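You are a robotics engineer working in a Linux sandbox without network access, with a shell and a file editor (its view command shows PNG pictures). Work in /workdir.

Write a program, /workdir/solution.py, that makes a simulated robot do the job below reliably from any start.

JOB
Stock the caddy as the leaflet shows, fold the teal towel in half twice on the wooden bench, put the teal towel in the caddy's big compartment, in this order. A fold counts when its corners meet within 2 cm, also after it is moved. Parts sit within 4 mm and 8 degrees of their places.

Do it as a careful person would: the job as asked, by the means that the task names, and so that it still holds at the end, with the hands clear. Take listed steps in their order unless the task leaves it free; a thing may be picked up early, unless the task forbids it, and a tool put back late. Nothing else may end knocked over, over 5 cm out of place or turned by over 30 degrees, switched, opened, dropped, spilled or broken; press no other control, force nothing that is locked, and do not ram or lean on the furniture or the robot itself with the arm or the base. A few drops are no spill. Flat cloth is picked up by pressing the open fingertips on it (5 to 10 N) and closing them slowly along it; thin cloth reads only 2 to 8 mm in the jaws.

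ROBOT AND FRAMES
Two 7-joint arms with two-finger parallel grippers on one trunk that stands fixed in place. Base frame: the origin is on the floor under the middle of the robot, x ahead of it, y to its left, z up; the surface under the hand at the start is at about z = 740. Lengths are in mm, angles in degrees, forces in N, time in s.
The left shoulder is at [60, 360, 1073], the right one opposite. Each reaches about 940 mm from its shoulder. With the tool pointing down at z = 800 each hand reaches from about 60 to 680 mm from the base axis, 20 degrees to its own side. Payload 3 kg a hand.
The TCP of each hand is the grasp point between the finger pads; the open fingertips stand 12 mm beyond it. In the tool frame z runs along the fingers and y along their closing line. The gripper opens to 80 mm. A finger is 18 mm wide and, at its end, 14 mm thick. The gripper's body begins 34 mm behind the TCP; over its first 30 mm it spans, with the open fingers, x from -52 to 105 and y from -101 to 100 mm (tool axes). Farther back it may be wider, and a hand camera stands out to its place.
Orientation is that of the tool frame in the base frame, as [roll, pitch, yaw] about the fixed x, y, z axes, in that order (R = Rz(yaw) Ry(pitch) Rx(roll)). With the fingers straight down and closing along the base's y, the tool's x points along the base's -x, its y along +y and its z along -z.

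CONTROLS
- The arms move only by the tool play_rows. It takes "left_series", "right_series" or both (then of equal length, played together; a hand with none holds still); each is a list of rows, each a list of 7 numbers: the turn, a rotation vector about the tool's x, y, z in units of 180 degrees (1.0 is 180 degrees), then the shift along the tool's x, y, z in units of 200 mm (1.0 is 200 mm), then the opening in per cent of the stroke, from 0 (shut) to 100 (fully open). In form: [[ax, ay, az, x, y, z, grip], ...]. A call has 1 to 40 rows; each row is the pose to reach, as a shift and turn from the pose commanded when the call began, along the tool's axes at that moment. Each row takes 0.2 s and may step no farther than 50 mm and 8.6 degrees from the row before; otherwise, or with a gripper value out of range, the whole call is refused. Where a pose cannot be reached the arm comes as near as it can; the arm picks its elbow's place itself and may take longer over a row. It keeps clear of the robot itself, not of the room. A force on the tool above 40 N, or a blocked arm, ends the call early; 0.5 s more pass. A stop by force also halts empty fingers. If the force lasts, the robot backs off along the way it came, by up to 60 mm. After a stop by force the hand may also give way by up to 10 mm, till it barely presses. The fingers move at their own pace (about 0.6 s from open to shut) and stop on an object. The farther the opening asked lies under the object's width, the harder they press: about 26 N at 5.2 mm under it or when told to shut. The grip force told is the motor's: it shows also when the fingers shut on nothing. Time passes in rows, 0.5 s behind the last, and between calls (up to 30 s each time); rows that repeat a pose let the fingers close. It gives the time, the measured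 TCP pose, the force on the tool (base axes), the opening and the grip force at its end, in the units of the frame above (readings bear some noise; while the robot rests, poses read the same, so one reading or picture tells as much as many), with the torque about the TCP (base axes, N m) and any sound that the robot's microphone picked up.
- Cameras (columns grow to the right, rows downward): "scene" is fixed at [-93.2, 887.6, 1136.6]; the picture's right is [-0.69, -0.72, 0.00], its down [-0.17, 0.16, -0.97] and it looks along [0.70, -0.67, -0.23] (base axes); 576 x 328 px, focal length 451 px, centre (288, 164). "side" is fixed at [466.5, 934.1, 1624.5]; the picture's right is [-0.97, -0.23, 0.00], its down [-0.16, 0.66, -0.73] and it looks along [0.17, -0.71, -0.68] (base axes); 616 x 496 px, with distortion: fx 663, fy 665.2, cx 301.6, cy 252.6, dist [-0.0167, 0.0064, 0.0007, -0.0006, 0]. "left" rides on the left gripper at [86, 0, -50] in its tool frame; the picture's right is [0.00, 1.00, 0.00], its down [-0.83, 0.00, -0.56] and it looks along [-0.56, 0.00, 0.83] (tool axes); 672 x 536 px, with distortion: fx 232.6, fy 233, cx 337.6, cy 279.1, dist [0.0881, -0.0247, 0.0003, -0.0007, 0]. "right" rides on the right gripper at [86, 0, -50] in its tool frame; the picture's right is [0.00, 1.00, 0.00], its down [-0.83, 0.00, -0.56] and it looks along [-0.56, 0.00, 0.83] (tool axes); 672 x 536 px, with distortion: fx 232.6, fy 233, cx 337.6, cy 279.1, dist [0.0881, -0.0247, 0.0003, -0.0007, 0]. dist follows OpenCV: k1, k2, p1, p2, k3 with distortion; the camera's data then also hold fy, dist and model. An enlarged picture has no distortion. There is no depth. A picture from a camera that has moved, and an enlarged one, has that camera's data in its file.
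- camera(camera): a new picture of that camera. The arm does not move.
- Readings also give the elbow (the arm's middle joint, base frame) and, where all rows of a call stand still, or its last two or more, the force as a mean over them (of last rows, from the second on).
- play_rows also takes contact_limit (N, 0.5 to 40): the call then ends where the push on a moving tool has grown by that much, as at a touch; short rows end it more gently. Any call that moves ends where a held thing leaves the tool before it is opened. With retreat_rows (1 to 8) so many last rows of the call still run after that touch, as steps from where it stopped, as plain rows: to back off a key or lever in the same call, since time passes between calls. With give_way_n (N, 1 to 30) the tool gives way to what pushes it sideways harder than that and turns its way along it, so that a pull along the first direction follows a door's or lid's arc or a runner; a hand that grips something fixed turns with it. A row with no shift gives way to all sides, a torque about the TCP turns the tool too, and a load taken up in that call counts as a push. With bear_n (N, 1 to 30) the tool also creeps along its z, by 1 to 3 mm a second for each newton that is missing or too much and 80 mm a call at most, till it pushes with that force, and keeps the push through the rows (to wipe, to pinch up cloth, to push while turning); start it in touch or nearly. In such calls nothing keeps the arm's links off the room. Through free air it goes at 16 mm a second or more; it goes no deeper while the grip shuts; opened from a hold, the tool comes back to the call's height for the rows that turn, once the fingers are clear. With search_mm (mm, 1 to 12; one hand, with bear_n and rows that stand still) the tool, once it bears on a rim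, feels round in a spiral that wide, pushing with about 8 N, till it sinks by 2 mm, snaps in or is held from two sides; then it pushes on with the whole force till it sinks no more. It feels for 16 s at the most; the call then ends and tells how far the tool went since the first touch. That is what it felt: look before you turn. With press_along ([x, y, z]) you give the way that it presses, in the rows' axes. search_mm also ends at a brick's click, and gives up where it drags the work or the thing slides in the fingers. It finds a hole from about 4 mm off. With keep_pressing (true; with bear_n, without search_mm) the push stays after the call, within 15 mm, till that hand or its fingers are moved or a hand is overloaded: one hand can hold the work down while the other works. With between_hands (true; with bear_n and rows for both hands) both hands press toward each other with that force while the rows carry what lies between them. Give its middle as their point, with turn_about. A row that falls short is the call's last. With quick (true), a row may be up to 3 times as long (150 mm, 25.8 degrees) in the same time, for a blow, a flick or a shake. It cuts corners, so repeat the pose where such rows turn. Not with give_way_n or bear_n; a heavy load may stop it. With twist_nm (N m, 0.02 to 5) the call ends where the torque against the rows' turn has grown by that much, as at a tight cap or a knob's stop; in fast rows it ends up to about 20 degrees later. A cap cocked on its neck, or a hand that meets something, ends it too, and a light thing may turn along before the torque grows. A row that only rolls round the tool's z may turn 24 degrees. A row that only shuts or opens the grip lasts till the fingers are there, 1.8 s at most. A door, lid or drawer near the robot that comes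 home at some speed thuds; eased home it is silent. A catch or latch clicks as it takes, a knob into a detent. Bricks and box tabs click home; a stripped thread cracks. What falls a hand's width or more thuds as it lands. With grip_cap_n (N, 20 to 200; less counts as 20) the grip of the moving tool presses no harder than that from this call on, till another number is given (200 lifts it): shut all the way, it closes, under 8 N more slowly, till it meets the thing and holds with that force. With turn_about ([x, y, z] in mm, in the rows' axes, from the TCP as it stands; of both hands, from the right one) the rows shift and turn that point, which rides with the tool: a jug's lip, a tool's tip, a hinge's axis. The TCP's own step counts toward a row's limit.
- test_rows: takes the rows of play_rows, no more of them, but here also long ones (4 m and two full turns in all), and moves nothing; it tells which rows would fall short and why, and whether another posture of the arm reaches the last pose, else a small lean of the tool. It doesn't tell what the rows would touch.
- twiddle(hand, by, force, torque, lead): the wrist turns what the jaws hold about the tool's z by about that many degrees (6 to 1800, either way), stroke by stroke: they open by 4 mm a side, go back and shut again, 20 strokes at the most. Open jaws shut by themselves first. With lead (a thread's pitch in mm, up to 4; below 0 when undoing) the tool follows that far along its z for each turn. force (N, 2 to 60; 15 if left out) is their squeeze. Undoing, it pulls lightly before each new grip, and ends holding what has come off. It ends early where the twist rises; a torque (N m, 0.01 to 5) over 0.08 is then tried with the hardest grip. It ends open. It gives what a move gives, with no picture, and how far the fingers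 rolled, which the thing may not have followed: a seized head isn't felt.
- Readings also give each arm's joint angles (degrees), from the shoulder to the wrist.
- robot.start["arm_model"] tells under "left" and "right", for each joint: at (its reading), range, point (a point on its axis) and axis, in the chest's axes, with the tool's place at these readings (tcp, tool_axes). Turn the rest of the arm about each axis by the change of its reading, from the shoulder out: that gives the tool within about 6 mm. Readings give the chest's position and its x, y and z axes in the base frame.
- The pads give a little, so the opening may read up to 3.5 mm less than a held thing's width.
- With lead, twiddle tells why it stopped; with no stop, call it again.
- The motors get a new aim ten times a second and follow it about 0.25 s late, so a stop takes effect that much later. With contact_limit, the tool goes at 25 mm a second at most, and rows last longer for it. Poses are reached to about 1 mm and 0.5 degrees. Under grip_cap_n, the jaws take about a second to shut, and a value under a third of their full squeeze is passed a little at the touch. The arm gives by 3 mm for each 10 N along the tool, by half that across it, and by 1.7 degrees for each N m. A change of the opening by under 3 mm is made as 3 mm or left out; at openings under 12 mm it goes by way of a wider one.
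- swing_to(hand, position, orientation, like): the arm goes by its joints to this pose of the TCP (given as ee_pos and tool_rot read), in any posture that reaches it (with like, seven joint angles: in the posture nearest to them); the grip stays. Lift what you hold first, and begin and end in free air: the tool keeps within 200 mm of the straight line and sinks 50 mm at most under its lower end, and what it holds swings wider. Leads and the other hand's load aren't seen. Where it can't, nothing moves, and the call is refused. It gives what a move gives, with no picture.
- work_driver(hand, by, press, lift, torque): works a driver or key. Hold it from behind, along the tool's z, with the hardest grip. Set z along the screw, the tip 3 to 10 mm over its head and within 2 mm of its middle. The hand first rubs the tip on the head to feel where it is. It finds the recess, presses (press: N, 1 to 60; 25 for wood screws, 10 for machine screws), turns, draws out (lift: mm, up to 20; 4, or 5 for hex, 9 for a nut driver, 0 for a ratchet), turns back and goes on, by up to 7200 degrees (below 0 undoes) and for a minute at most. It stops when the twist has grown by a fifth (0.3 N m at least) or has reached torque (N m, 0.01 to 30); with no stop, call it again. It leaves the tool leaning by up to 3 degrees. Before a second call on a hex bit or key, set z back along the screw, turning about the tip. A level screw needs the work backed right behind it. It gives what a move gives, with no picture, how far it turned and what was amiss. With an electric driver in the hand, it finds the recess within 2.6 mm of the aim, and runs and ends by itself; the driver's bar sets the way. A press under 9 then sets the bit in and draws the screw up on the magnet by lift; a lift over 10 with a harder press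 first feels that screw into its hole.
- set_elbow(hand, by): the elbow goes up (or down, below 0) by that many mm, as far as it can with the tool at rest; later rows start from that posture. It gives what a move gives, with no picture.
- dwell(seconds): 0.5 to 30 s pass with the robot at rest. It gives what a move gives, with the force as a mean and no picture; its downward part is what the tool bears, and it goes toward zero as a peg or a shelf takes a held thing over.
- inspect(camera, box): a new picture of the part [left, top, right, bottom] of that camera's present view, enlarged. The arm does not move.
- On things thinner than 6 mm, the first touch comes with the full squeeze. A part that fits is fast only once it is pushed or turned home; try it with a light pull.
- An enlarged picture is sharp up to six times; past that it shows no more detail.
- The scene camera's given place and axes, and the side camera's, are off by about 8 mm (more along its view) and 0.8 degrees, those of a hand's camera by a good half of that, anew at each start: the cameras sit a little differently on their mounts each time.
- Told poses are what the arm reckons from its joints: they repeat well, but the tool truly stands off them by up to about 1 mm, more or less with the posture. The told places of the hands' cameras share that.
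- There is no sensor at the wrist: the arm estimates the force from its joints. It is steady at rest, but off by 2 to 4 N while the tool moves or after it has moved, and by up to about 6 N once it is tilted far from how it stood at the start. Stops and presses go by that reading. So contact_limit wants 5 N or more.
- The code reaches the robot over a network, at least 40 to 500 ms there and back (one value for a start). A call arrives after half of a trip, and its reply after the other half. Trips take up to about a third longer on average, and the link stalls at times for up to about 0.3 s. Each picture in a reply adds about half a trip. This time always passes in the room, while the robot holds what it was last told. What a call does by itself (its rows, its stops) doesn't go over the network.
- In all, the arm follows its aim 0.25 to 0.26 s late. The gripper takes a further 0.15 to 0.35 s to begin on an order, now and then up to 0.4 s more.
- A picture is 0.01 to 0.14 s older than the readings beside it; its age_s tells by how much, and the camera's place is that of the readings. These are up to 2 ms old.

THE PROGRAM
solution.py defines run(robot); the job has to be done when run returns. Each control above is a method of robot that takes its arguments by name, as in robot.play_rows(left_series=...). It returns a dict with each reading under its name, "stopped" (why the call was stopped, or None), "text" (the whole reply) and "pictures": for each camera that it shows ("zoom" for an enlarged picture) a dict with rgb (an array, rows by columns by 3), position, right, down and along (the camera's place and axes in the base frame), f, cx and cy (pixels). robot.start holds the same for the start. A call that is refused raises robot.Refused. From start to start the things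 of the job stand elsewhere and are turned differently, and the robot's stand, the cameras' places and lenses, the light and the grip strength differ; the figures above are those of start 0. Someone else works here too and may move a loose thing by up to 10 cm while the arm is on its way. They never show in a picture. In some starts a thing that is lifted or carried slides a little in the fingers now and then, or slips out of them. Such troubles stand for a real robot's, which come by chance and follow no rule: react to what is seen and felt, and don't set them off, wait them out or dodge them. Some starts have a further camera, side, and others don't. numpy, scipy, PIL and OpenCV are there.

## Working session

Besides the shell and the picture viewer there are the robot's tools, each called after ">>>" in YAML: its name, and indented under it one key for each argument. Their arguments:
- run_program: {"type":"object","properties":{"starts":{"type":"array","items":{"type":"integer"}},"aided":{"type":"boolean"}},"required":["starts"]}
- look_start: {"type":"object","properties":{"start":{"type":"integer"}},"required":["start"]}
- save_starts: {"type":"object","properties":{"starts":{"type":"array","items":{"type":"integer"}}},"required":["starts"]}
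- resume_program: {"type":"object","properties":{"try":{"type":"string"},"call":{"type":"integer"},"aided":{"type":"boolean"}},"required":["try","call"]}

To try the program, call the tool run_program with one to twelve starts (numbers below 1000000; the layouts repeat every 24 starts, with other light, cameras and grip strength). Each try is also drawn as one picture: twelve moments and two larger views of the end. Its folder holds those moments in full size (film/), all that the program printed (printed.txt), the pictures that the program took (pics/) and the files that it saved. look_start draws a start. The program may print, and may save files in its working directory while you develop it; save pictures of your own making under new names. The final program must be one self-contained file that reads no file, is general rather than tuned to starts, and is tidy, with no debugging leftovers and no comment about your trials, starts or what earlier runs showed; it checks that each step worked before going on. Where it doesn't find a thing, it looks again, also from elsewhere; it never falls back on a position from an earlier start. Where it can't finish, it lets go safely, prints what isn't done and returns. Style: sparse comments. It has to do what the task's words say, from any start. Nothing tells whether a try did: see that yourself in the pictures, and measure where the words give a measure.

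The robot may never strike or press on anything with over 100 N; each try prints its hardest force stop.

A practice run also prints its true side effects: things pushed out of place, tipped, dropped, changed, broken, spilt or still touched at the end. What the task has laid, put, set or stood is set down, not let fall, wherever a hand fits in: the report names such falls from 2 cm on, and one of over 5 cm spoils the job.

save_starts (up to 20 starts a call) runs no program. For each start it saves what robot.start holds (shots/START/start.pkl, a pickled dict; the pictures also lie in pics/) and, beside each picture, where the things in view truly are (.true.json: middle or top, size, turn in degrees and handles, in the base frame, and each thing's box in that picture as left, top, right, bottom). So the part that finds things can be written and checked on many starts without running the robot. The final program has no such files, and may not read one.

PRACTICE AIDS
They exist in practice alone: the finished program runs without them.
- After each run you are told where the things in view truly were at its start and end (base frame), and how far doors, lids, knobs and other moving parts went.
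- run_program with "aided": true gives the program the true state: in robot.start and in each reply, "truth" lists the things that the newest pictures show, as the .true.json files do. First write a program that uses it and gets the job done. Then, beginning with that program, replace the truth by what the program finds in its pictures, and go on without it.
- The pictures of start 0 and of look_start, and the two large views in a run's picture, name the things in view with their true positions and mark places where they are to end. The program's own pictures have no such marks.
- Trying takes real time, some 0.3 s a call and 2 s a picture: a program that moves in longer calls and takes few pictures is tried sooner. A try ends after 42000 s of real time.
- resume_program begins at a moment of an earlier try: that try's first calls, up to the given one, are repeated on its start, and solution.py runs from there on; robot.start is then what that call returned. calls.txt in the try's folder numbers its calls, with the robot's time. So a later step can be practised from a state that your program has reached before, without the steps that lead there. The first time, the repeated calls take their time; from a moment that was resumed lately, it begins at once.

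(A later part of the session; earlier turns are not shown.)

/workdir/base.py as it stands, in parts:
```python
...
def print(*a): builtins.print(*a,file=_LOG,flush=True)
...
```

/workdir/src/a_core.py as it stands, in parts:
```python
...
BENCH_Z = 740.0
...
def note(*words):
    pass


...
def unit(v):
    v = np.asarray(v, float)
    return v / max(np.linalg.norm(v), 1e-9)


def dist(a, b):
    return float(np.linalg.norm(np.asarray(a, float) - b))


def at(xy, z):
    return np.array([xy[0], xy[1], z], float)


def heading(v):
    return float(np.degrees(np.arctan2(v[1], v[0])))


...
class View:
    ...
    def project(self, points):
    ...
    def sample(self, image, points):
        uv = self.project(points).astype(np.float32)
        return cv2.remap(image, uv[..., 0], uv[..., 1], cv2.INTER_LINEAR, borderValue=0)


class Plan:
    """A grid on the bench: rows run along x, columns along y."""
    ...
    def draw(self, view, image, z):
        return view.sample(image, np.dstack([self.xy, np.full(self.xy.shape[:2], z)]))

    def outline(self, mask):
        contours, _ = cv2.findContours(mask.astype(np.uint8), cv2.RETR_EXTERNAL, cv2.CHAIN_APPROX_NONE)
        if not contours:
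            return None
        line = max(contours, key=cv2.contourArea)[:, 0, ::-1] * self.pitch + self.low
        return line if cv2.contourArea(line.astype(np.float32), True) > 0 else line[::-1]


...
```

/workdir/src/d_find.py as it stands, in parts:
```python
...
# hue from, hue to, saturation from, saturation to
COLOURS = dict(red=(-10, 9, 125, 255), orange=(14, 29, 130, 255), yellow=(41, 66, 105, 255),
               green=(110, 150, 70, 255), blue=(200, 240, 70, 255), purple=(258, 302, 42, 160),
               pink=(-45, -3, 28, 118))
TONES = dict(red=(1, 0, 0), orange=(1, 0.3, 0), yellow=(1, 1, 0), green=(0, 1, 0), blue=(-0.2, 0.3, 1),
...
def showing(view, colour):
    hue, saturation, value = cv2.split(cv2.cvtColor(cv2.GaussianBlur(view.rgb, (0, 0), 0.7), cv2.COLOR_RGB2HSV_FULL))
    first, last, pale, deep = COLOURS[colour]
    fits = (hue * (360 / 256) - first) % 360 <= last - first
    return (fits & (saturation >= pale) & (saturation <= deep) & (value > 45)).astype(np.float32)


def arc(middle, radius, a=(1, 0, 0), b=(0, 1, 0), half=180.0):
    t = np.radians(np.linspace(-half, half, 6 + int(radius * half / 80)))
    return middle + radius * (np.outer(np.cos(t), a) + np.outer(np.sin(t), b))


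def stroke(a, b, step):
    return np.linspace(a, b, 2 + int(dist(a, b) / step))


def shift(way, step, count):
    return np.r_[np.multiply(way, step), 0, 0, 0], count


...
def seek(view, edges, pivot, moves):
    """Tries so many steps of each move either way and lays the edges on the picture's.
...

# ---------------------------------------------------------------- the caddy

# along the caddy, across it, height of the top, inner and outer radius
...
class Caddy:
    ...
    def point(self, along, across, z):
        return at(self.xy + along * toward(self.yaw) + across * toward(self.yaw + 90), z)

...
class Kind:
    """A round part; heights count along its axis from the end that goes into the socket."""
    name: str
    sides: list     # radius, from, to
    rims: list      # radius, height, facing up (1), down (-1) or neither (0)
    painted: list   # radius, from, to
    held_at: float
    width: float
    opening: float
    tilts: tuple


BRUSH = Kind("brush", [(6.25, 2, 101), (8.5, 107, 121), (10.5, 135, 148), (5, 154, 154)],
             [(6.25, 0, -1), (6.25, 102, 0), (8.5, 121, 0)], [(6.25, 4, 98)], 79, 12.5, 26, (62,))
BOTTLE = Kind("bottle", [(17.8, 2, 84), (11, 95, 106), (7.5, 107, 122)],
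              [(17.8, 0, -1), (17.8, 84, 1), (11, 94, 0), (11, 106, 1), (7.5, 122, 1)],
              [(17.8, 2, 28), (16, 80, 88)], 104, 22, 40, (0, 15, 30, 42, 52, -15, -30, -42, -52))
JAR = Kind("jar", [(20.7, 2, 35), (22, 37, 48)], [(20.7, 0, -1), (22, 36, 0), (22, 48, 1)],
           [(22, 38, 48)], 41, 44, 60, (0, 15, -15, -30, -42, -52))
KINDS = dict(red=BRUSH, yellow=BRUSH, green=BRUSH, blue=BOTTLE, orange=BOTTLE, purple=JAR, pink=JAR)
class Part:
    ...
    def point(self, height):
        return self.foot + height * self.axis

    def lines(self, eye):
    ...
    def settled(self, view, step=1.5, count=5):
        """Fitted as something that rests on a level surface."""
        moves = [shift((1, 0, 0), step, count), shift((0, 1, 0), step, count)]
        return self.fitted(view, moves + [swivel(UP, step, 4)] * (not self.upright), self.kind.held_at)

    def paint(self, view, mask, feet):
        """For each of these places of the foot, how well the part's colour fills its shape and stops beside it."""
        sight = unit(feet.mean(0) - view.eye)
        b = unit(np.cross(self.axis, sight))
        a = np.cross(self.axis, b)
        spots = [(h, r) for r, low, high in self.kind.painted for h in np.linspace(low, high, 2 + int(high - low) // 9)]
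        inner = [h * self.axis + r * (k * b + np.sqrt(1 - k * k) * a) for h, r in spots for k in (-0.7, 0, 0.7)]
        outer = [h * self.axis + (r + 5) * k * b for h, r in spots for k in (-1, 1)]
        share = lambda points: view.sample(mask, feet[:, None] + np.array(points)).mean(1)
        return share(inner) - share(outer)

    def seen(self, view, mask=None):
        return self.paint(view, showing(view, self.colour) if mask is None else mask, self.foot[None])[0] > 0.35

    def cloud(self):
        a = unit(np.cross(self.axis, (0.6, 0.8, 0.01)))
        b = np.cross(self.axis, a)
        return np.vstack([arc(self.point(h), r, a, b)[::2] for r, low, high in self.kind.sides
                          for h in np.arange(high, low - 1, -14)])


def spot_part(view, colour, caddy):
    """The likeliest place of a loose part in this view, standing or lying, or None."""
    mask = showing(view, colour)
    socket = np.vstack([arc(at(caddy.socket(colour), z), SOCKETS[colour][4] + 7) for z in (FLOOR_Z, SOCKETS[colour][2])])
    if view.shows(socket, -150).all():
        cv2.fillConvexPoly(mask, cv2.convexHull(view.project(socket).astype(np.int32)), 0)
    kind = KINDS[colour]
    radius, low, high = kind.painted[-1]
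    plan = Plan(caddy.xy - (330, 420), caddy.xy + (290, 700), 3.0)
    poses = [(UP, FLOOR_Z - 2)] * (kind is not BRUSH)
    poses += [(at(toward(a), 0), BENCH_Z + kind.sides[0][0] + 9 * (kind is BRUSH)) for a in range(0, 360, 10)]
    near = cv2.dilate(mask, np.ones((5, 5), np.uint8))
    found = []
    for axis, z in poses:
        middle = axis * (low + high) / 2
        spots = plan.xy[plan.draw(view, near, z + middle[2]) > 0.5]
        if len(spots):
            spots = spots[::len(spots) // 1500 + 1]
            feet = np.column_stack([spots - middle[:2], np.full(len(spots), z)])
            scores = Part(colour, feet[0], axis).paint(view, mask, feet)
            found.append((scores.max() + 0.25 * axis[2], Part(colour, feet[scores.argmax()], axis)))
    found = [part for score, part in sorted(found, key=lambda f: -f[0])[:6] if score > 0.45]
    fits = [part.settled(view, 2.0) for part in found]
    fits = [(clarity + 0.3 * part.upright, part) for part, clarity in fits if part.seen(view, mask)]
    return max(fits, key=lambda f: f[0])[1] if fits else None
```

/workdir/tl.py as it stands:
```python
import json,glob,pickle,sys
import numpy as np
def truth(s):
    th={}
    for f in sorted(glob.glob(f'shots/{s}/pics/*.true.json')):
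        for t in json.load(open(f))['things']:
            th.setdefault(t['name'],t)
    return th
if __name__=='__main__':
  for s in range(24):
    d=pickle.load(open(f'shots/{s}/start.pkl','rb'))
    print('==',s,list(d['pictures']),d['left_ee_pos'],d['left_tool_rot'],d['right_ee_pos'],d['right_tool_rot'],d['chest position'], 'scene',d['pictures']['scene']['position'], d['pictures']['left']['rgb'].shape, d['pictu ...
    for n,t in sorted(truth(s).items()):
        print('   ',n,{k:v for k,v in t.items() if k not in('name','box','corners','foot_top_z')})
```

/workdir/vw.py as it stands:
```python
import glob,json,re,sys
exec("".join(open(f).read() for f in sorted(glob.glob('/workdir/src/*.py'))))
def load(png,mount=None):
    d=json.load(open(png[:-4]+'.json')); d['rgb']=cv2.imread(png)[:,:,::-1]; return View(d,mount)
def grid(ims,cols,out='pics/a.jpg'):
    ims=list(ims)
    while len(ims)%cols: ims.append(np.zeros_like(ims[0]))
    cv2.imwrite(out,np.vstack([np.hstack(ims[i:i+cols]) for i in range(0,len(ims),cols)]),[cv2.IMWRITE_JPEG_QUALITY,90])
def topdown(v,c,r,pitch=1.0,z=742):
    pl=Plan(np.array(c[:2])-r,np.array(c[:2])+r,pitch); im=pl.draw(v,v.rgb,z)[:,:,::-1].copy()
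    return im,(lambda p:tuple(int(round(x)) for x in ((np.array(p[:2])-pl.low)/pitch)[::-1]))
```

View /workdir/pics/a.jpg

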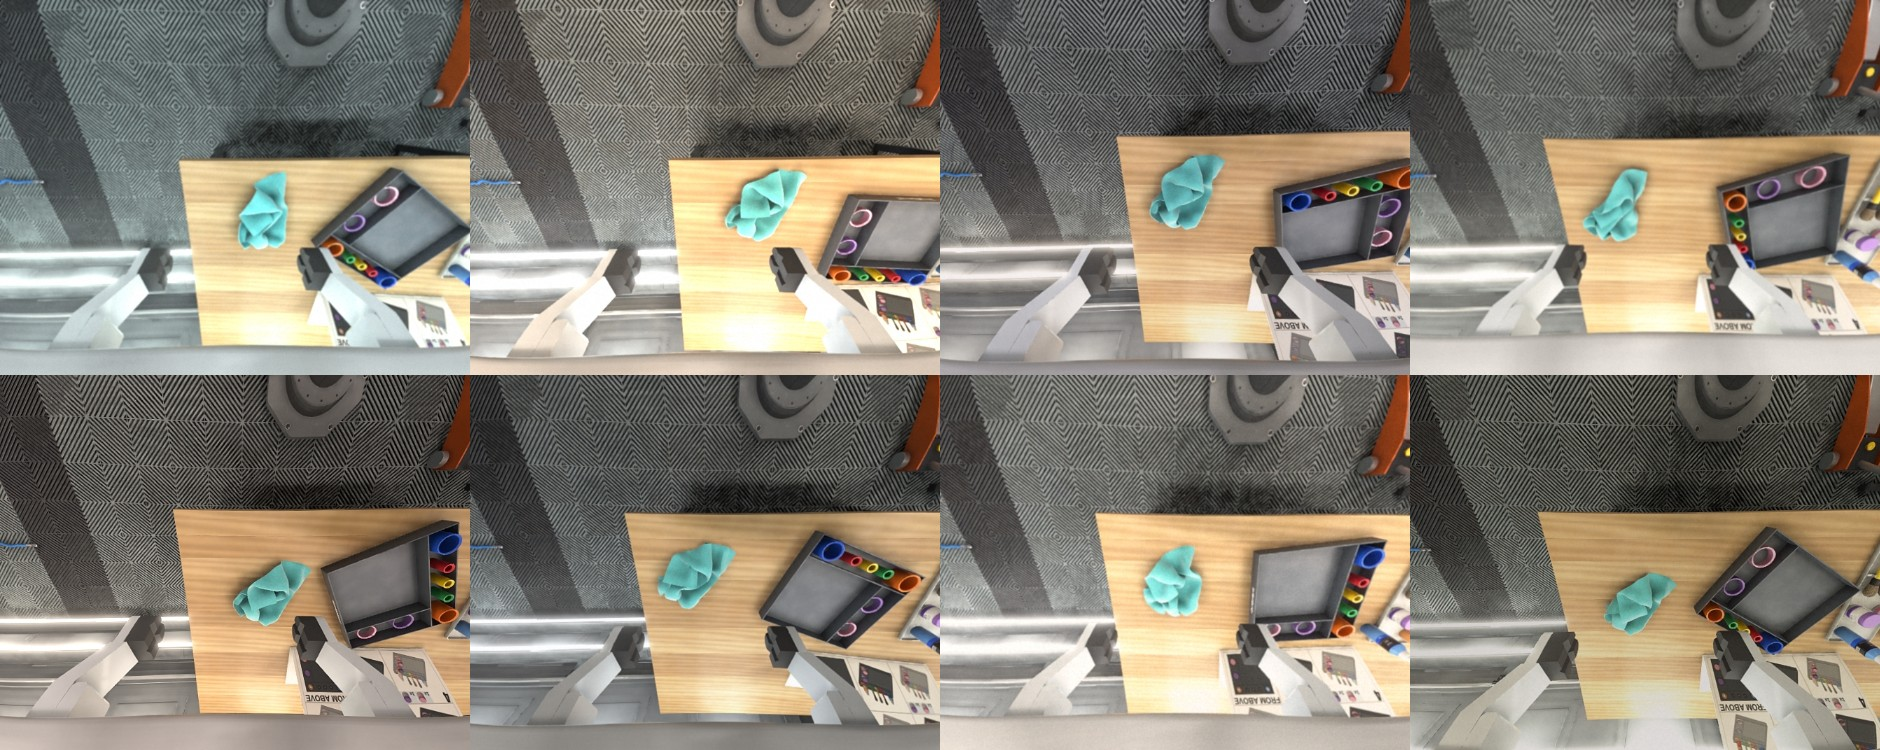

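```bash
cd /workdir && cat > t_rim.py <<'E'
exec(open('vw.py').read())
from tl import truth
import pickle
print({(round(truth(s)['wooden bench']['yaw'],1),truth(s)['wooden bench']['top'][2],truth(s)['white drying tray']['yaw']) for s in range(24)})
C=pickle.load(open('cal040.pkl','rb')); ims=[]
s=5
m,xy,yaw=C[s,'left']; T=truth(s); t=np.array(T['white drying tray']['centre'])
fs=[f'runs/040_start{s}/pics/{n}_left.png' for n in ('019','027','032')]
for f in fs:
    v=load(f,m); print(v.eye)
    pl=Plan(t[:2]+[-170,-90],t[:2]+[-20,90],0.25); im=pl.draw(v,v.rgb,750)[:,:,::-1].copy()
    for y in (-65,-61,61,65): cv2.line(im,(int((y+90)*4),0),(int((y+90)*4),60),(0,0,255),1)
    ims.append(im)
grid(ims,3)
E
python3 t_rim.py; python3 - <<'E'
from PIL import Image
im=Image.open('/workdir/runs/040_start5/pics/000_scene.png'); print(im.size)
E
```

```text
(576, 328)Traceback (most recent call last):
  File "/workdir/t_rim.py", line 4, in <module>
    print({(round(truth(s)['wooden bench']['yaw'],1),truth(s)['wooden bench']['top'][2],truth(s)['white drying tray']['yaw']) for s in range(24)})
                                                                                        ~~~~~~~~^^^^^^^^^^^^^^^^^^^^^
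KeyError: 'white drying tray'
```

View /workdir/pics/a.jpg

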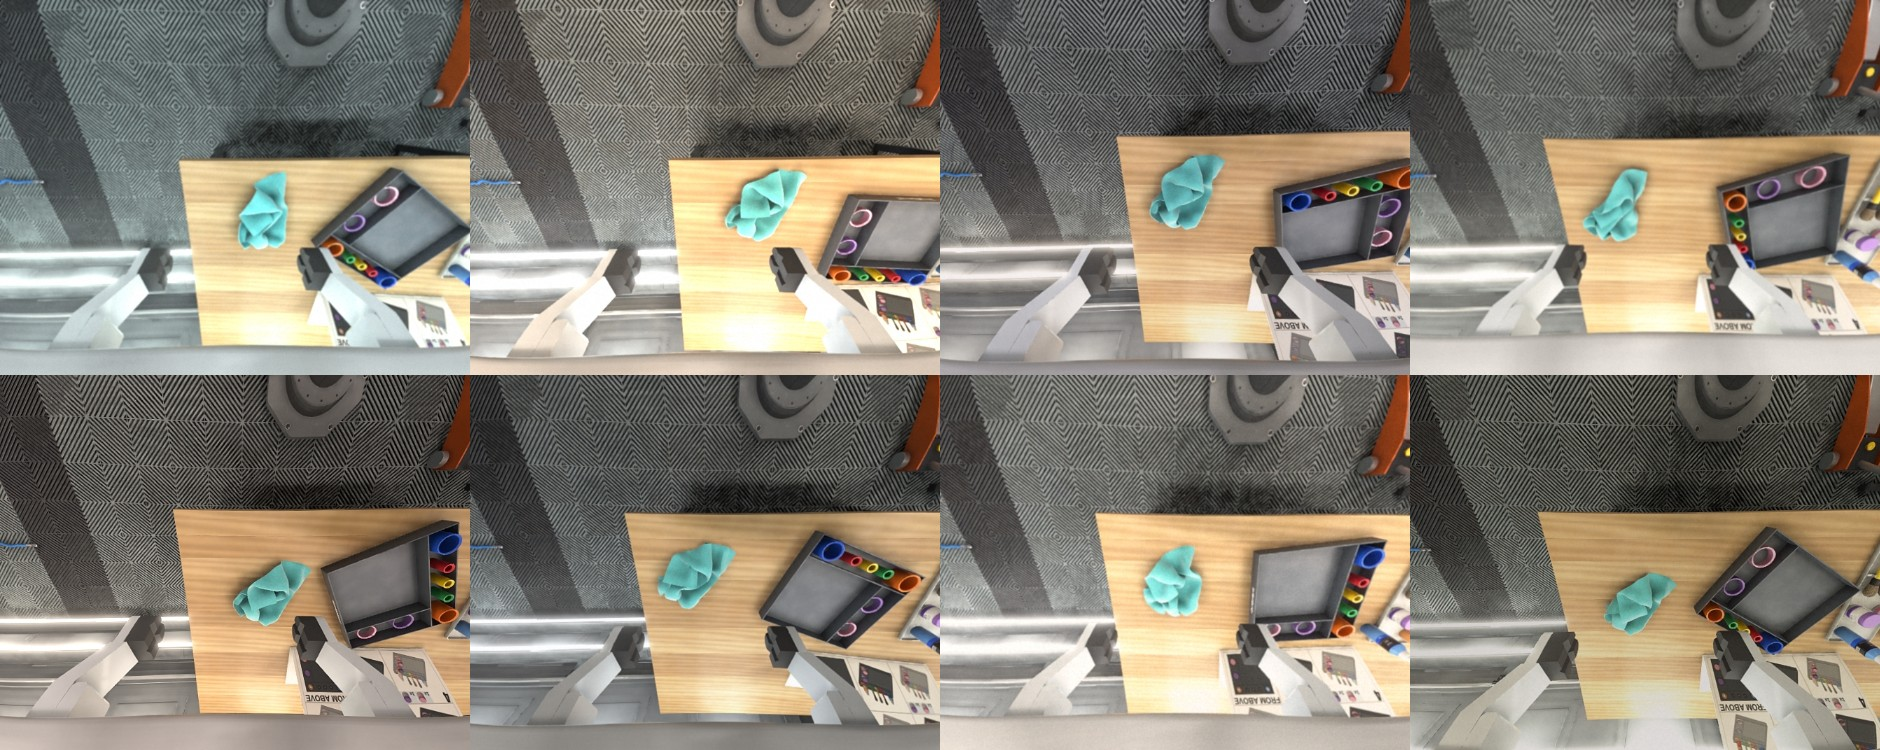

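```bash
cd /workdir && sed -i "s/,truth(s)\['white drying tray'\]\['yaw'\])/)/" t_rim.py && sed -i "s/('019','027','032')/('027','032','037')/" t_rim.py && python3 t_rim.py
```

```text
{(-90.0, 740.0)}
[ 478.93143062  105.5509094  1027.02606649]
[598.33456219 236.59074669 931.64715809]
[772.00245699 203.18718965 894.49925703]
```

View /workdir/pics/a.jpg

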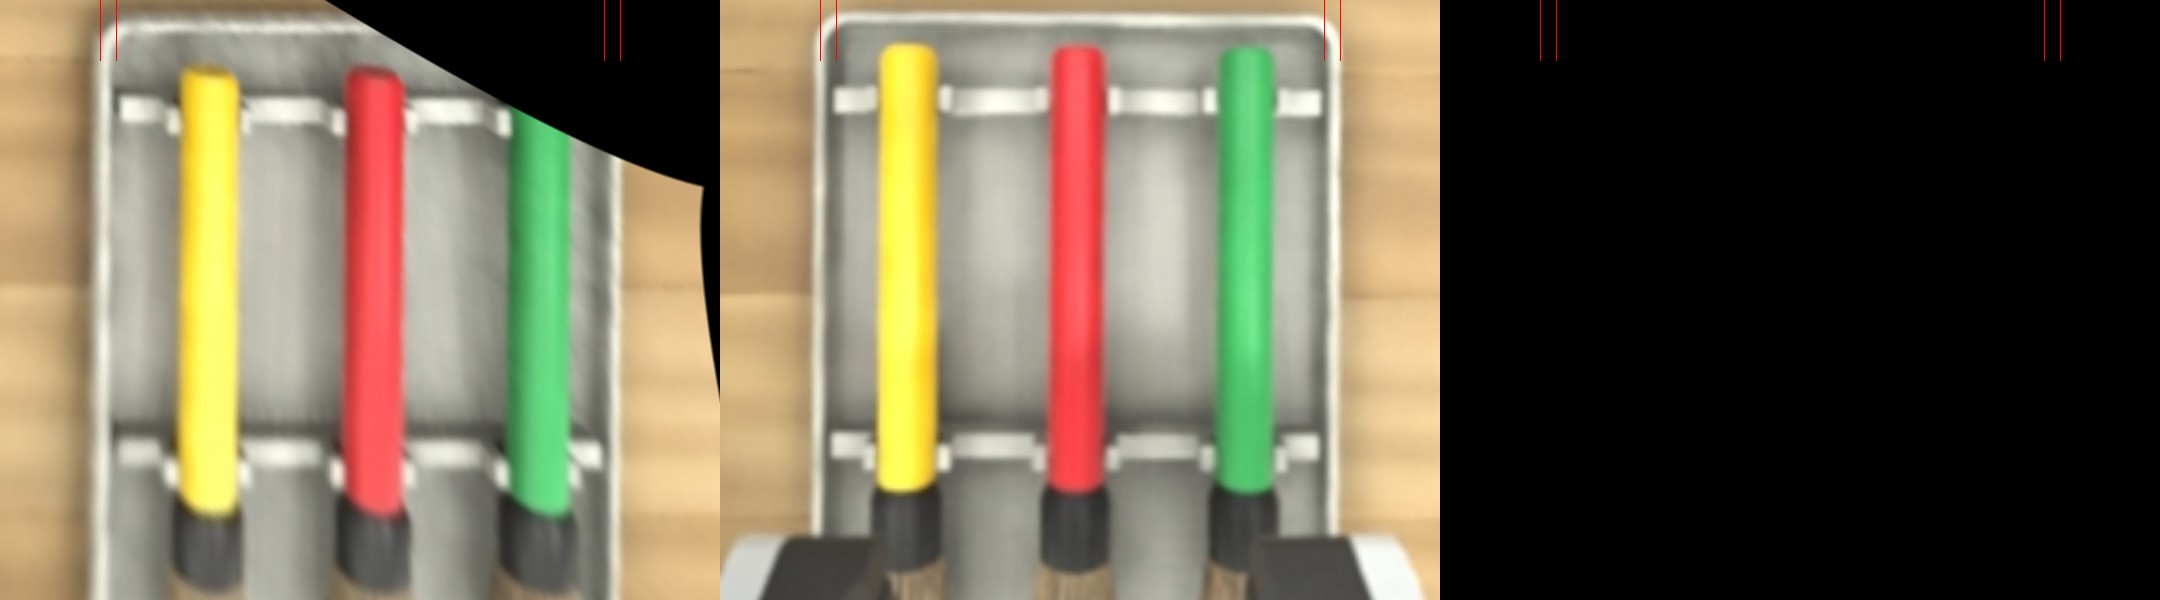

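```bash
cd /workdir
python3 - <<'E'
import re
s=open('src/d_find.py').read()
s=s.replace('orange=(14, 29, 130, 255)','orange=(14, 33, 135, 255)').replace('pink=(-45, -3, 28, 118)','pink=(-65, 0, 20, 118)')
s=s.replace('''    return (fits & (saturation >= pale) & (saturation <= deep) & (value > 45)).astype(np.float32)
''','''    glare = (colour == "pink") & (saturation < 28) & (value > 247)
    return (fits & (saturation >= pale) & (saturation <= deep) & (value > 45) | glare).astype(np.float32)
''')
s=s.replace('''    painted: list   # radius, from, to
    held_at: float
    width: float
    opening: float
    tilts: tuple
''','''    painted: list   # radius, from, to
    held_at: float
    width: float
    opening: float
''')
s=s.replace('[(6.25, 4, 98)], 79, 12.5, 26, (62,))','[(6.25, 4, 98)], 79, 12.5, 24)')
s=s.replace('''[(17.8, 2, 28), (16, 80, 88)], 104, 22, 40, (0, 15, 30, 42, 52, -15, -30, -42, -52))''','''[(17.8, 12, 26), (17.8, 72, 84)], 102, 22, 38)''')
s=s.replace('''[(22, 38, 48)], 41, 44, 60, (0, 15, -15, -30, -42, -52))''','''[(22, 38, 46)], 43, 44, 56)''')
s=s.replace('''        outer = [h * self.axis + (r + 5) * k * b for h, r in spots for k in (-1, 1)]
''','''        outer = [h * self.axis + (r + 5) * k * b for h, r in spots for k in (-1, 1)]
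        if self.kind is JAR and sight @ self.axis < -0.3:
            inner, outer = arc(48 * self.axis, 16, a, b), arc(48 * self.axis, 28, -a, b, 120)
''')
s=s.replace('''        return np.vstack([arc(self.point(h), r, a, b)[::2] for r, low, high in self.kind.sides
                          for h in np.arange(high, low - 1, -14)])
''','''        widest = lambda height: max(r for r, _, high in self.kind.sides if high >= height)
        return np.vstack([arc(self.point(h), widest(h) if self.upright else r, a, b)[::3]
                          for r, low, high in self.kind.sides for h in np.arange(high, max(low, 25) - 1, -14)])
''')
s=s.replace('''def spot_part(view, colour, caddy):''','''def spot_part(view, colour, caddy, plan):''')
s=s.replace('''    plan = Plan(caddy.xy - (330, 420), caddy.xy + (290, 700), 3.0)
''','')
s=s.replace('BENCH_Z + kind.sides[0][0] + 9 * (kind is BRUSH))','BENCH_Z + max(kind.sides[0][0], 18))')
s=s.replace('''# ---------------------------------------------------------------- the caddy
''','''# ---------------------------------------------------------------- the bench

def bench_corner(view, rough=None):
    """The near right corner of the bench top, or None."""
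    if rough is None:
        red, _, blue = cv2.split(cv2.GaussianBlur(view.rgb.astype(np.float32), (0, 0), 1.5))
        wood = ((red > 80) & (red - blue > 0.08 * (red + blue))).astype(np.float32)
        plan = Plan((300, -900), (900, -100), 3.0)
        line = plan.outline(plan.draw(view, wood, BENCH_Z) > 0.5)
        if line is None or cv2.contourArea(line.astype(np.float32)) < 30000:
            return None
        rough = np.percentile(line, 5, axis=0)
    corner = at(rough, BENCH_Z)
    edges = [(stroke(corner + (0, 5, 0), corner + (0, 330, 0), 5)[::-1], (1, 0.7, 0.3)),
             (stroke(corner + (5, 0, 0), corner + (330, 0, 0), 5), (1, 0.7, 0.3))]
    corner, _, clarity = seek(view, edges, corner, [shift((1, 0, 0), 2, 8), shift((0, 1, 0), 2, 8)])
    return corner[:2] if clarity > 1.5 else None


# ---------------------------------------------------------------- the caddy
''')
open('src/d_find.py','w').write(s)
E
cat > t_p1.py <<'E'
exec(open('vw.py').read())
from tl import truth
import pickle,time
np.set_printoptions(precision=1,suppress=True,linewidth=170)
C=pickle.load(open('cal040.pkl','rb')); ims=[]
for s in (1,2,3,5,7,11,16,17):
    m,xy,yaw=C[s,'left']; c=Caddy(xy,yaw); fs=sorted(glob.glob(f'runs/040_start{s}/pics/*_left.png'))[-4:]; vs=[load(f,m) for f in fs]; T=truth(s); print('==',s,end=' '); t=time.time()
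    c0=np.array(T['wooden bench']['top'][:2])-[405,615]
    b=bench_corner(load(f'runs/040_start{s}/pics/002_right.png',C[s,'right'][0])); print('bench',b-c0,end=' ')
    plan=Plan(c0+10,c0+[480,1230],3.0)
    im=[v.rgb[:,:,::-1].copy() for v in vs]
    for k in KINDS:
        p=spot_part(vs[0],k,c,plan); tr=np.array(T[k+' '+KINDS[k].name]['centre'])
        if p is None: print(k,'NONE',end=' '); continue
        half={'brush':77,'bottle':61,'jar':24}[p.kind.name]
        print(k[:2],p.point(half)-tr,'' if p.upright else round(heading(p.axis)),'%.2f'%p.paint(vs[0],showing(vs[0],k),p.foot[None])[0],end=' ')
    print(round(time.time()-t,1))
    for v,k in zip(vs[1:],('red','pink','blue')):
        p=spot_part(v,k,c,plan); tr=np.array(T[k+' '+KINDS[k].name]['centre'])
        if p is None: print(k,'NONE',end=' '); continue
        half={'brush':77,'bottle':61,'jar':24}[p.kind.name]
        print('    near',k[:2],p.point(half)-tr,'' if p.upright else round(heading(p.axis)),'%.2f'%p.paint(v,showing(v,k),p.foot[None])[0],end=' ')
    print()
E
python3 t_p1.py
```

```text
== 1 bench [-6.1 -7. ] re [-0.4  1.4  0. ] -1 0.98 ye [-0.9  1.2  0. ] -1 1.00 gr [-0.1  1.4  0. ] -1 1.00 bl [ 1.  -1.5 -2. ]  0.72 or [-1.3 -3.7  2. ]  0.45 pu [ 0.6 -0.8 -2. ]  1.00 pi [53.9  5.  -2. ]  0.61 4.4
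    near re [-0.9  1.3  0. ] -1 1.00     near pi [-34.4   5.7  -7.3] -2 0.67     near bl [ 0.8  2.5 -2. ]  0.58 
== 2 bench [-5.8 -4.5] re [-0.7  2.5  0. ] 0 0.99 ye [-0.4  2.3  0. ] 0 1.00 gr [-0.8  2.5  0. ] 0 1.00 bl [-0.1  2.8 -2. ]  0.40 or [-2.9  1.6  2. ]  0.59 pu [ 0.6  2.3 -2. ]  1.00 pi [ 0.3  2.9 -2. ]  0.99 3.6
    near re [0.2 1.1 0. ] 0 1.00     near pi [-27.4   5.1  -7.3] -1 0.83     near bl [ 3.8 -0.8 -2. ]  0.50 
== 3 bench [-7.2 -6.4] re [-1.1 -1.7  0. ] 0 1.00 ye [-0.5 -1.9  0. ] 0 1.00 gr [-1.1 -1.6  0. ] 0 1.00 bl [ 0.6 -1.3 -2. ]  0.37 or [-4.4 -2.4  2. ]  0.38 pu [ 0.7 -1.9 -2. ]  1.00 pi [ 0.3 -1.1 -2. ]  1.00 5.0
    near re [-0.7 -0.7  0. ] 0 1.00     near pi [ 0.8 -1.3 -2. ]  1.00     near bl [ 3.1 -2.8 -2. ]  0.57 
== 5 bench [-6.3 -8.5] re [-1.7 -1.7  0. ] 0 1.00 ye [-53.5  -2.    0. ] 180 1.00 gr [-1.7 -1.6  0. ] 0 1.00 bl [-0.8 -3.2 -2. ]  0.51 or [-3.  -2.7  2. ]  0.70 pu [-0.7 -3.8 -2. ]  1.00 pi [-0.2 -2.5 -2. ]  1.00 3.4
    near re [-1.5 -0.9  0. ] 0 1.00     near pi [49.8  1.5 -2. ]  0.36     near bl [ 12.4   3.1 -47. ] -169 0.59 
== 7 bench [-5.4 -5.5] re [-0.2  0.2  0. ] 0 1.00 ye [-0.5  0.1  0. ] 0 1.00 gr [-0.2  0.5  0. ] 0 1.00 bl [ 1.5 -0.8 -2. ]  0.46 or [ 17.7   2.2 -47. ] -1 0.47 pu [ 1.1 -0.8 -2. ]  1.00 pi [ 1.3  0.  -2. ]  1.00 3.2
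    near re [0.1 0.5 0. ] 0 1.00     near pi [ 1.3  0.8 -2. ]  1.00     near bl [ 7.5 -0.2 -2. ]  0.75 
== 11 bench [-4.4 -6.2] re [-1.  -1.3  0. ] 0 1.00 ye [-0.8 -1.5  0. ] 0 1.00 gr [-1.2 -1.2  0. ] 0 1.00 bl [ 0.9 -0.3 -2. ]  0.50 or [-3.5 -2.2  2. ]  0.76 pu [ 0.8 -1.4 -2. ]  1.00 pi [-0.1 -0.2 -2. ]  1.00 3.6
    near re [ 0.3 -0.7  0. ] 0 1.00     near pi [ 0.4 -0.5 -2. ]  1.00     near bl [ 15.3  -4.2 -47. ] 168 0.52 
== 16 bench [-5.9 -6. ] re [ 0.2 -1.   0. ] 0 1.00 ye [-0.1 -1.3  0. ] 0 0.99 gr [ 0.3 -1.   0. ] 0 1.00 bl [-2.2 -1.2  2. ]  0.35 orange NONE pu [ 1.4 -2.6 -2. ]  1.00 pi [ 1.5 -1.2 -2. ]  1.00 2.9
    near re [ 0.5 -1.1  0. ] 0 1.00     near pi [ 1.8 -1.2 -2. ]  1.00     near bl [-0.1 -0.8  2. ]  0.35 
== 17 bench [-4.8 -6.5] re [ 0.2 -1.7  0. ] 0 1.00 ye [ 0.3 -2.   0. ] 0 0.96 gr [ 0.3 -1.7  0. ] 0 1.00 bl [ 1.6 -2.8 -2. ]  0.53 or [-0.8 -2.6  2. ]  0.60 pu [ 1.7 -2.8 -2. ]  1.00 pi [ 1.7 -1.5 -2. ]  0.91 3.2
    near re [ 0.3 -2.3  0. ] 0 1.00     near pi [ 1.2 -1.7 -2. ]  0.86     near bl [ 3.2 -2.7 -2. ]  0.47 
```

```bash
cd /workdir && cat > t_p2.py <<'E'
exec(open('vw.py').read())
from tl import truth
import pickle,time
C=pickle.load(open('cal040.pkl','rb')); ims=[]
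for s,k,i in ((7,'blue',3),(16,'orange',0),(3,'blue',0),(5,'blue',3),(1,'pink',2)):
    m,xy,yaw=C[s,'left']; fs=sorted(glob.glob(f'runs/040_start{s}/pics/*_left.png'))[-4:]; v=load(fs[i],m); T=truth(s)
    t=T[k+' '+KINDS[k].name]; p=Part(k,at(t['centre'],t['foot_top_z'][0]))
    uv=v.project(np.array([p.point(0),p.point(122 if k!='pink' else 48)])); c=uv.mean(0).astype(int); r=int(max(dist(*uv)*.5+25,60)); Z=440/(2*r)
    M=np.array([[Z,0,-(c[0]-r)*Z],[0,Z,-(c[1]-r)*Z]]); im=cv2.warpAffine(v.rgb[:,:,::-1].copy(),M,(440,440),flags=cv2.INTER_CUBIC)
    ms=cv2.warpAffine((showing(v,k)*255).astype(np.uint8),M,(440,440)); a=unit(at((v.eye-p.foot)[:2],0))
    for h in range(0,90,10):
        q=(v.project(p.point(h)+a*17.8)-c+r)*Z; cv2.circle(im,tuple(q.astype(int)),2,(0,255,0),-1); cv2.putText(im,str(h),tuple((q+[4,3]).astype(int)),0,.35,(0,255,0))
    for l in p.lines(v.eye):
        for q in (v.project(l)-c+r)*Z: cv2.circle(im,tuple(q.astype(int)),1,(255,0,255),-1)
    ims.append(np.vstack([im,cv2.cvtColor(ms,cv2.COLOR_GRAY2BGR)[::2]]))
grid(ims,5)
s=7;T=truth(s);c0=np.array(T['wooden bench']['top'][:2])-[405,615]
v=load(f'runs/040_start{s}/pics/002_right.png',C[s,'right'][0])
im=Plan(c0-30,c0+30,.25).draw(v,v.rgb,740)[:,:,::-1].copy(); cv2.line(im,(120,120),(120,240),(0,0,255)); cv2.line(im,(120,120),(240,120),(0,0,255))
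a=cv2.imread('pics/a.jpg'); a[-240:,-240:]=im; cv2.imwrite('pics/a.jpg',a)
E
python3 t_p2.py
```

```text
(no output)
```

View /workdir/pics/a.jpg

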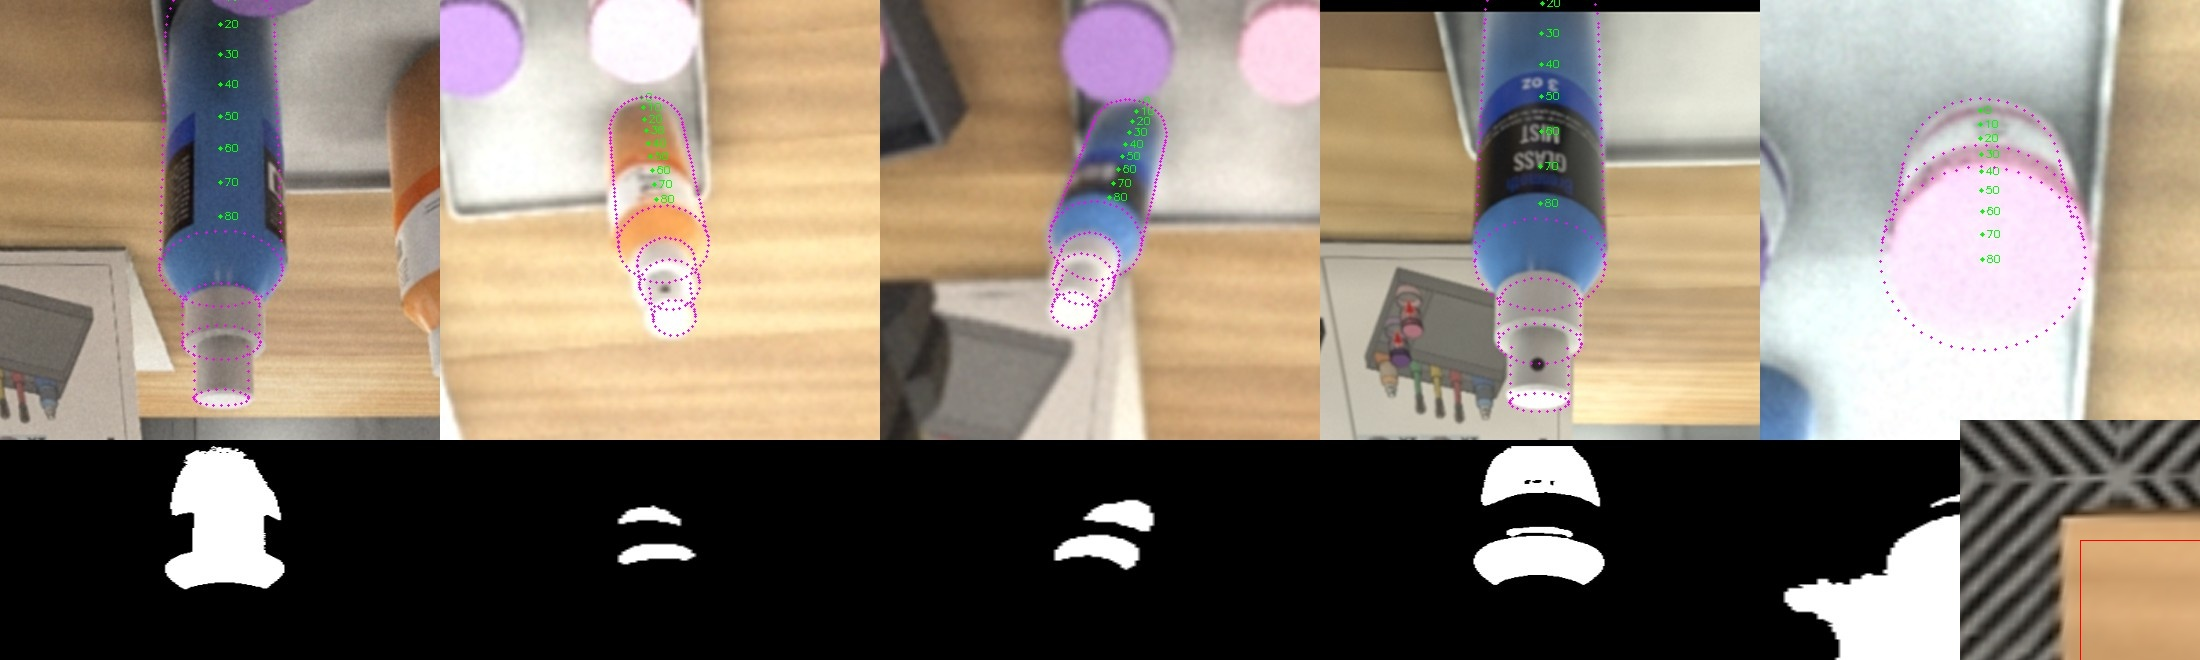

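```bash
cd /workdir
python3 - <<'E'
s=open('src/d_find.py').read()
s=s.replace('pink=(-65, 0, 20, 118)','pink=(-65, 6, 20, 118)').replace('orange=(14, 33, 135, 255)','orange=(14, 33, 130, 255)')
s=s.replace('''    glare = (colour == "pink") & (saturation < 28) & (value > 247)
    return (fits & (saturation >= pale) & (saturation <= deep) & (value > 45) | glare).astype(np.float32)
''','''    glare = (colour == "pink") & (value > 247) & (saturation < 28)
    return np.maximum(fits & (saturation >= pale) & (saturation <= deep) & (value > 45), 0.5 * glare).astype(np.float32)
''')
i=s.index('BOTTLE = Kind'); j=s.index('JAR = Kind')
s=s[:i]+'''BOTTLE = Kind("bottle", [(17.8, 2, 83), (11, 95, 106), (7.5, 107, 122)],
              [(17.8, 0, -1), (17.8, 80, 0), (11, 93, 0), (11, 106, 1), (7.5, 122, 1)],
              [(17.8, 34, 44), (16, 85, 88)], 102, 22, 38)
'''+s[j:]
i=s.index('        if self.kind is JAR and sight'); j=s.index('    def seen(')
s=s[:i]+'''        if self.kind is JAR and sight @ self.axis < -0.3:
            inner, outer = np.vstack([inner, arc(48 * self.axis, 16, a, b)[::6]]), arc(48 * self.axis, 28, -a, b, 100)
        inner, outer = (view.sample(mask, feet[:, None] + np.array(points)) for points in (inner, outer))
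        return inner.mean(1) - (outer > 0.6).mean(1)

'''+s[j:]
s=s.replace('''    def seen(self, view, mask=None):
        return self.paint(view, showing(view, self.colour) if mask is None else mask, self.foot[None])[0] > 0.35
''','''    def likeness(self, view, mask=None):
        return float(self.paint(view, showing(view, self.colour) if mask is None else mask, self.foot[None])[0])
''')
i=s.index('    near = cv2.dilate')
s=s[:i]+'''    near = cv2.dilate(mask, np.ones((5, 5), np.uint8))
    standing, lying = [], []
    for axis, z in poses:
        middle = axis * (low + high) / 2
        spots = plan.xy[plan.draw(view, near, z + middle[2]) > 0.7]
        spots = spots[::len(spots) // 1500 + 1]
        feet = np.column_stack([spots - middle[:2], np.full(len(spots), z)])
        if len(feet):
            scores = Part(colour, feet[0], axis).paint(view, mask, feet)
            for _ in range(3 if axis[2] else 1):
                best = scores.argmax()
                (standing if axis[2] else lying).append((scores[best], Part(colour, feet[best], axis)))
                scores[np.linalg.norm(feet - feet[best], axis=1) < 12] = -1
    lying = sorted(lying, key=lambda f: -f[0])[:3]
    if kind is BRUSH:
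        lying += [(score, Part(colour, part.point(low + high), -part.axis)) for score, part in lying]
    fits = [part.settled(view, 2.0) for score, part in standing + lying if score > 0.4]
    fits = [(min(clarity, 2.5) + part.likeness(view, mask) + 0.4 * part.upright, clarity, part) for part, clarity in fits]
    note("fits", colour, [(round(f[0],2), round(f[1],2), f[2].upright) for f in sorted(fits, key=lambda f: -f[0])[:4]])
    score, _, part = max(fits, key=lambda f: f[0], default=(0, 0, None))
    return part if score > 2.0 else None
'''
open('src/d_find.py','w').write(s)
E
sed -i 's/^C=pickle/note=lambda *w:print("   ",*w)\nC=pickle/; s/(1,2,3,5,7,11,16,17)/eval(sys.argv[1])/' t_p1.py; python3 t_p1.py 1,5,7,16 | sed 's/np.False_/L/g; s/np.True_/U/g'
```

```text
== 1 bench [-6.1 -7. ]     fits red [(np.float64(2.99), 2.0, L), (np.float64(2.99), 2.0, L), (np.float64(2.77), 1.78, L), (np.float64(2.77), 1.78, L)]
re [-0.4  1.4  0. ] -1 0.98     fits yellow [(np.float64(3.11), 2.11, L), (np.float64(3.11), 2.11, L), (np.float64(2.89), 1.89, L), (np.float64(2.89), 1.89, L)]
ye [-0.9  1.2  0. ] -1 1.00     fits green [(np.float64(2.85), 1.85, L), (np.float64(2.85), 1.85, L), (np.float64(2.55), 1.55, L), (np.float64(2.55), 1.55, L)]
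gr [-0.1  1.4  0. ] -1 1.00     fits blue [(np.float64(2.92), 1.52, U), (np.float64(2.91), 1.51, U), (np.float64(2.91), 1.51, U), (np.float64(2.2), 1.26, L)]
bl [ 1.3 -1.6 -2. ]  1.00     fits orange [(np.float64(2.57), 1.26, U), (np.float64(2.56), 1.18, U), (np.float64(1.99), 1.19, U), (np.float64(1.49), 1.17, L)]
or [ 0.  -2.3  2. ]  0.91     fits purple [(np.float64(2.75), 1.57, U), (np.float64(2.71), 1.54, U), (np.float64(2.42), 1.25, U), (np.float64(2.03), 1.22, L)]
pu [ 0.6 -0.9 -2. ]  0.77     fits pink [(np.float64(2.3), 1.26, U), (np.float64(1.54), 1.21, L), (np.float64(1.49), 1.15, L), (np.float64(1.38), 1.18, L)]
pi [ 1.8 -2.1 -2. ]  0.64 3.5
    fits red [(np.float64(3.48), 2.48, L), (np.float64(3.48), 2.48, L), (np.float64(3.21), 2.21, L), (np.float64(3.21), 2.21, L)]
    near re [-0.9  1.3  0. ] -1 1.00     fits pink [(np.float64(2.93), 1.61, U), (np.float64(2.92), 1.6, U), (np.float64(2.88), 1.57, U), (np.float64(2.15), 1.37, L)]
    near pi [ 0.3  1.8 -2. ]  0.92     fits blue [(np.float64(3.44), 2.04, U), (np.float64(3.4), 2.0, U), (np.float64(2.37), 1.17, U), (np.float64(1.87), 1.31, L)]
    near bl [ 0.6  1.9 -2. ]  1.00 
== 5 bench [-6.3 -8.5]     fits red [(np.float64(3.04), 2.04, L), (np.float64(3.04), 2.04, L), (np.float64(2.84), 1.84, L), (np.float64(2.84), 1.84, L)]
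re [-1.7 -1.7  0. ] 0 1.00     fits yellow [(np.float64(2.85), 1.85, L), (np.float64(2.85), 1.85, L), (np.float64(2.83), 1.83, L), (np.float64(2.83), 1.83, L)]
ye [-53.5  -2.    0. ] 180 1.00     fits green [(np.float64(3.07), 2.07, L), (np.float64(3.07), 2.07, L), (np.float64(2.76), 1.76, L), (np.float64(2.76), 1.76, L)]
gr [-1.7 -1.6  0. ] 0 1.00     fits blue [(np.float64(3.0), 1.6, U), (np.float64(2.99), 1.59, U), (np.float64(2.99), 1.59, U), (np.float64(2.13), 1.27, L)]
bl [ 0.2 -4.1 -2. ]  1.00     fits orange [(np.float64(2.96), 1.56, U), (np.float64(2.95), 1.55, U), (np.float64(2.56), 1.32, U), (np.float64(1.64), 1.16, L)]
or [-2.5 -2.4  2. ]  1.00     fits purple [(np.float64(2.84), 1.63, U), (np.float64(2.84), 1.63, U), (np.float64(2.27), 1.26, U), (np.float64(2.03), 1.36, L)]
pu [-0.5 -3.8 -2. ]  0.81     fits pink [(np.float64(2.81), 1.58, U), (np.float64(2.8), 1.58, U), (np.float64(2.52), 1.35, U), (np.float64(2.04), 1.14, L)]
pi [-0.2 -2.5 -2. ]  0.83 3.7
    fits red [(np.float64(3.5), 2.7, L), (np.float64(3.5), 2.7, L), (np.float64(3.5), 2.7, L), (np.float64(3.39), 2.39, L)]
    near re [-1.5 -0.9  0. ] 0 1.00     fits pink [(np.float64(3.11), 1.77, U), (np.float64(3.07), 1.74, U), (np.float64(2.78), 1.41, U), (np.float64(2.41), 1.57, L)]
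    near pi [-0.9 -1.1 -2. ]  0.94     fits blue [(np.float64(3.68), 2.28, U), (np.float64(3.39), 2.03, U), (np.float64(1.99), 1.39, L), (np.float64(1.84), 1.4, L)]
    near bl [-0.2 -0.9 -2. ]  1.00 
== 7 bench [-5.4 -5.5]     fits red [(np.float64(3.13), 2.13, L), (np.float64(3.13), 2.13, L), (np.float64(2.9), 1.9, L), (np.float64(2.9), 1.9, L)]
re [-0.2  0.2  0. ] 0 1.00     fits yellow [(np.float64(3.03), 2.03, L), (np.float64(3.03), 2.03, L), (np.float64(2.86), 1.86, L), (np.float64(2.86), 1.86, L)]
ye [-0.5  0.1  0. ] 0 1.00     fits green [(np.float64(2.93), 1.93, L), (np.float64(2.93), 1.93, L), (np.float64(2.65), 1.65, L), (np.float64(2.65), 1.65, L)]
gr [-0.2  0.5  0. ] 0 1.00     fits blue [(np.float64(2.98), 1.63, U), (np.float64(2.98), 1.63, U), (np.float64(1.91), 1.16, L), (np.float64(1.81), 1.2, L)]
bl [ 1.8 -0.9 -2. ]  0.95     fits orange [(np.float64(2.93), 1.61, U), (np.float64(2.92), 1.61, U), (np.float64(1.72), 1.25, U), (np.float64(1.48), 1.21, L)]
or [ 1.8 -0.3 -2. ]  0.92     fits purple [(np.float64(2.9), 1.56, U), (np.float64(2.9), 1.61, U), (np.float64(2.32), 1.25, U), (np.float64(2.14), 1.29, L)]
pu [ 2.1 -0.8 -2. ]  0.94     fits pink [(np.float64(3.05), 1.65, U), (np.float64(3.0), 1.6, U), (np.float64(2.99), 1.59, U), (np.float64(1.94), 1.21, L)]
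pi [ 1.2  0.  -2. ]  1.00 3.2
    fits red [(np.float64(3.5), 2.54, L), (np.float64(3.5), 2.54, L), (np.float64(3.17), 2.17, L), (np.float64(3.17), 2.17, L)]
    near re [0.1 0.5 0. ] 0 1.00     fits pink [(np.float64(3.07), 1.67, U), (np.float64(2.83), 1.43, U), (np.float64(2.29), 1.13, U), (np.float64(2.14), 1.55, L)]
    near pi [ 1.2  0.9 -2. ]  1.00     fits blue [(np.float64(3.16), 1.76, U), (np.float64(3.14), 1.74, U), (np.float64(3.1), 1.81, U), (np.float64(1.89), 1.29, L)]
    near bl [ 5.2  0.1 -2. ]  1.00 
== 16 bench [-5.9 -6. ]     fits red [(np.float64(3.19), 2.19, L), (np.float64(3.19), 2.19, L), (np.float64(2.95), 1.95, L), (np.float64(2.95), 1.95, L)]
re [ 0.2 -1.   0. ] 0 1.00     fits yellow [(np.float64(3.23), 2.23, L), (np.float64(3.23), 2.23, L), (np.float64(2.98), 1.99, L), (np.float64(2.98), 1.99, L)]
ye [-0.1 -1.3  0. ] 0 0.99     fits green [(np.float64(3.06), 2.06, L), (np.float64(3.06), 2.06, L), (np.float64(2.74), 1.74, L), (np.float64(2.74), 1.74, L)]
gr [ 0.3 -1.   0. ] 0 1.00     fits blue [(np.float64(3.0), 1.62, U), (np.float64(3.0), 1.63, U), (np.float64(2.99), 1.62, U), (np.float64(2.01), 1.2, L)]
bl [-1.5 -1.5  2. ]  0.98     fits orange [(np.float64(2.69), 1.5, U), (np.float64(2.67), 1.49, U), (np.float64(1.97), 1.26, L), (np.float64(1.93), 1.25, L)]
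or [ 2.1 -2.1 -2. ]  0.79     fits purple [(np.float64(2.9), 1.59, U), (np.float64(2.9), 1.58, U), (np.float64(2.38), 1.21, U), (np.float64(2.05), 1.26, L)]
pu [ 1.5 -2.7 -2. ]  0.91     fits pink [(np.float64(2.66), 1.57, U), (np.float64(2.08), 1.1, U), (np.float64(1.65), 1.2, L), (np.float64(1.54), 1.21, L)]
pi [ 0.9 -1.3 -2. ]  0.68 3.3
    fits red [(np.float64(3.5), 2.64, L), (np.float64(3.5), 2.64, L), (np.float64(2.89), 2.07, L), (np.float64(2.82), 1.95, L)]
    near re [ 0.5 -1.1  0. ] 0 1.00     fits pink [(np.float64(3.1), 1.72, U), (np.float64(3.08), 1.7, U), (np.float64(2.74), 1.39, U), (np.float64(1.96), 1.21, L)]
    near pi [ 2.1 -1.  -2. ]  0.98     fits blue [(np.float64(3.74), 2.35, U), (np.float64(2.52), 1.3, U), (np.float64(2.26), 1.56, L), (np.float64(2.25), 1.55, L)]
    near bl [ 0.1 -0.7  2. ]  0.99 
```

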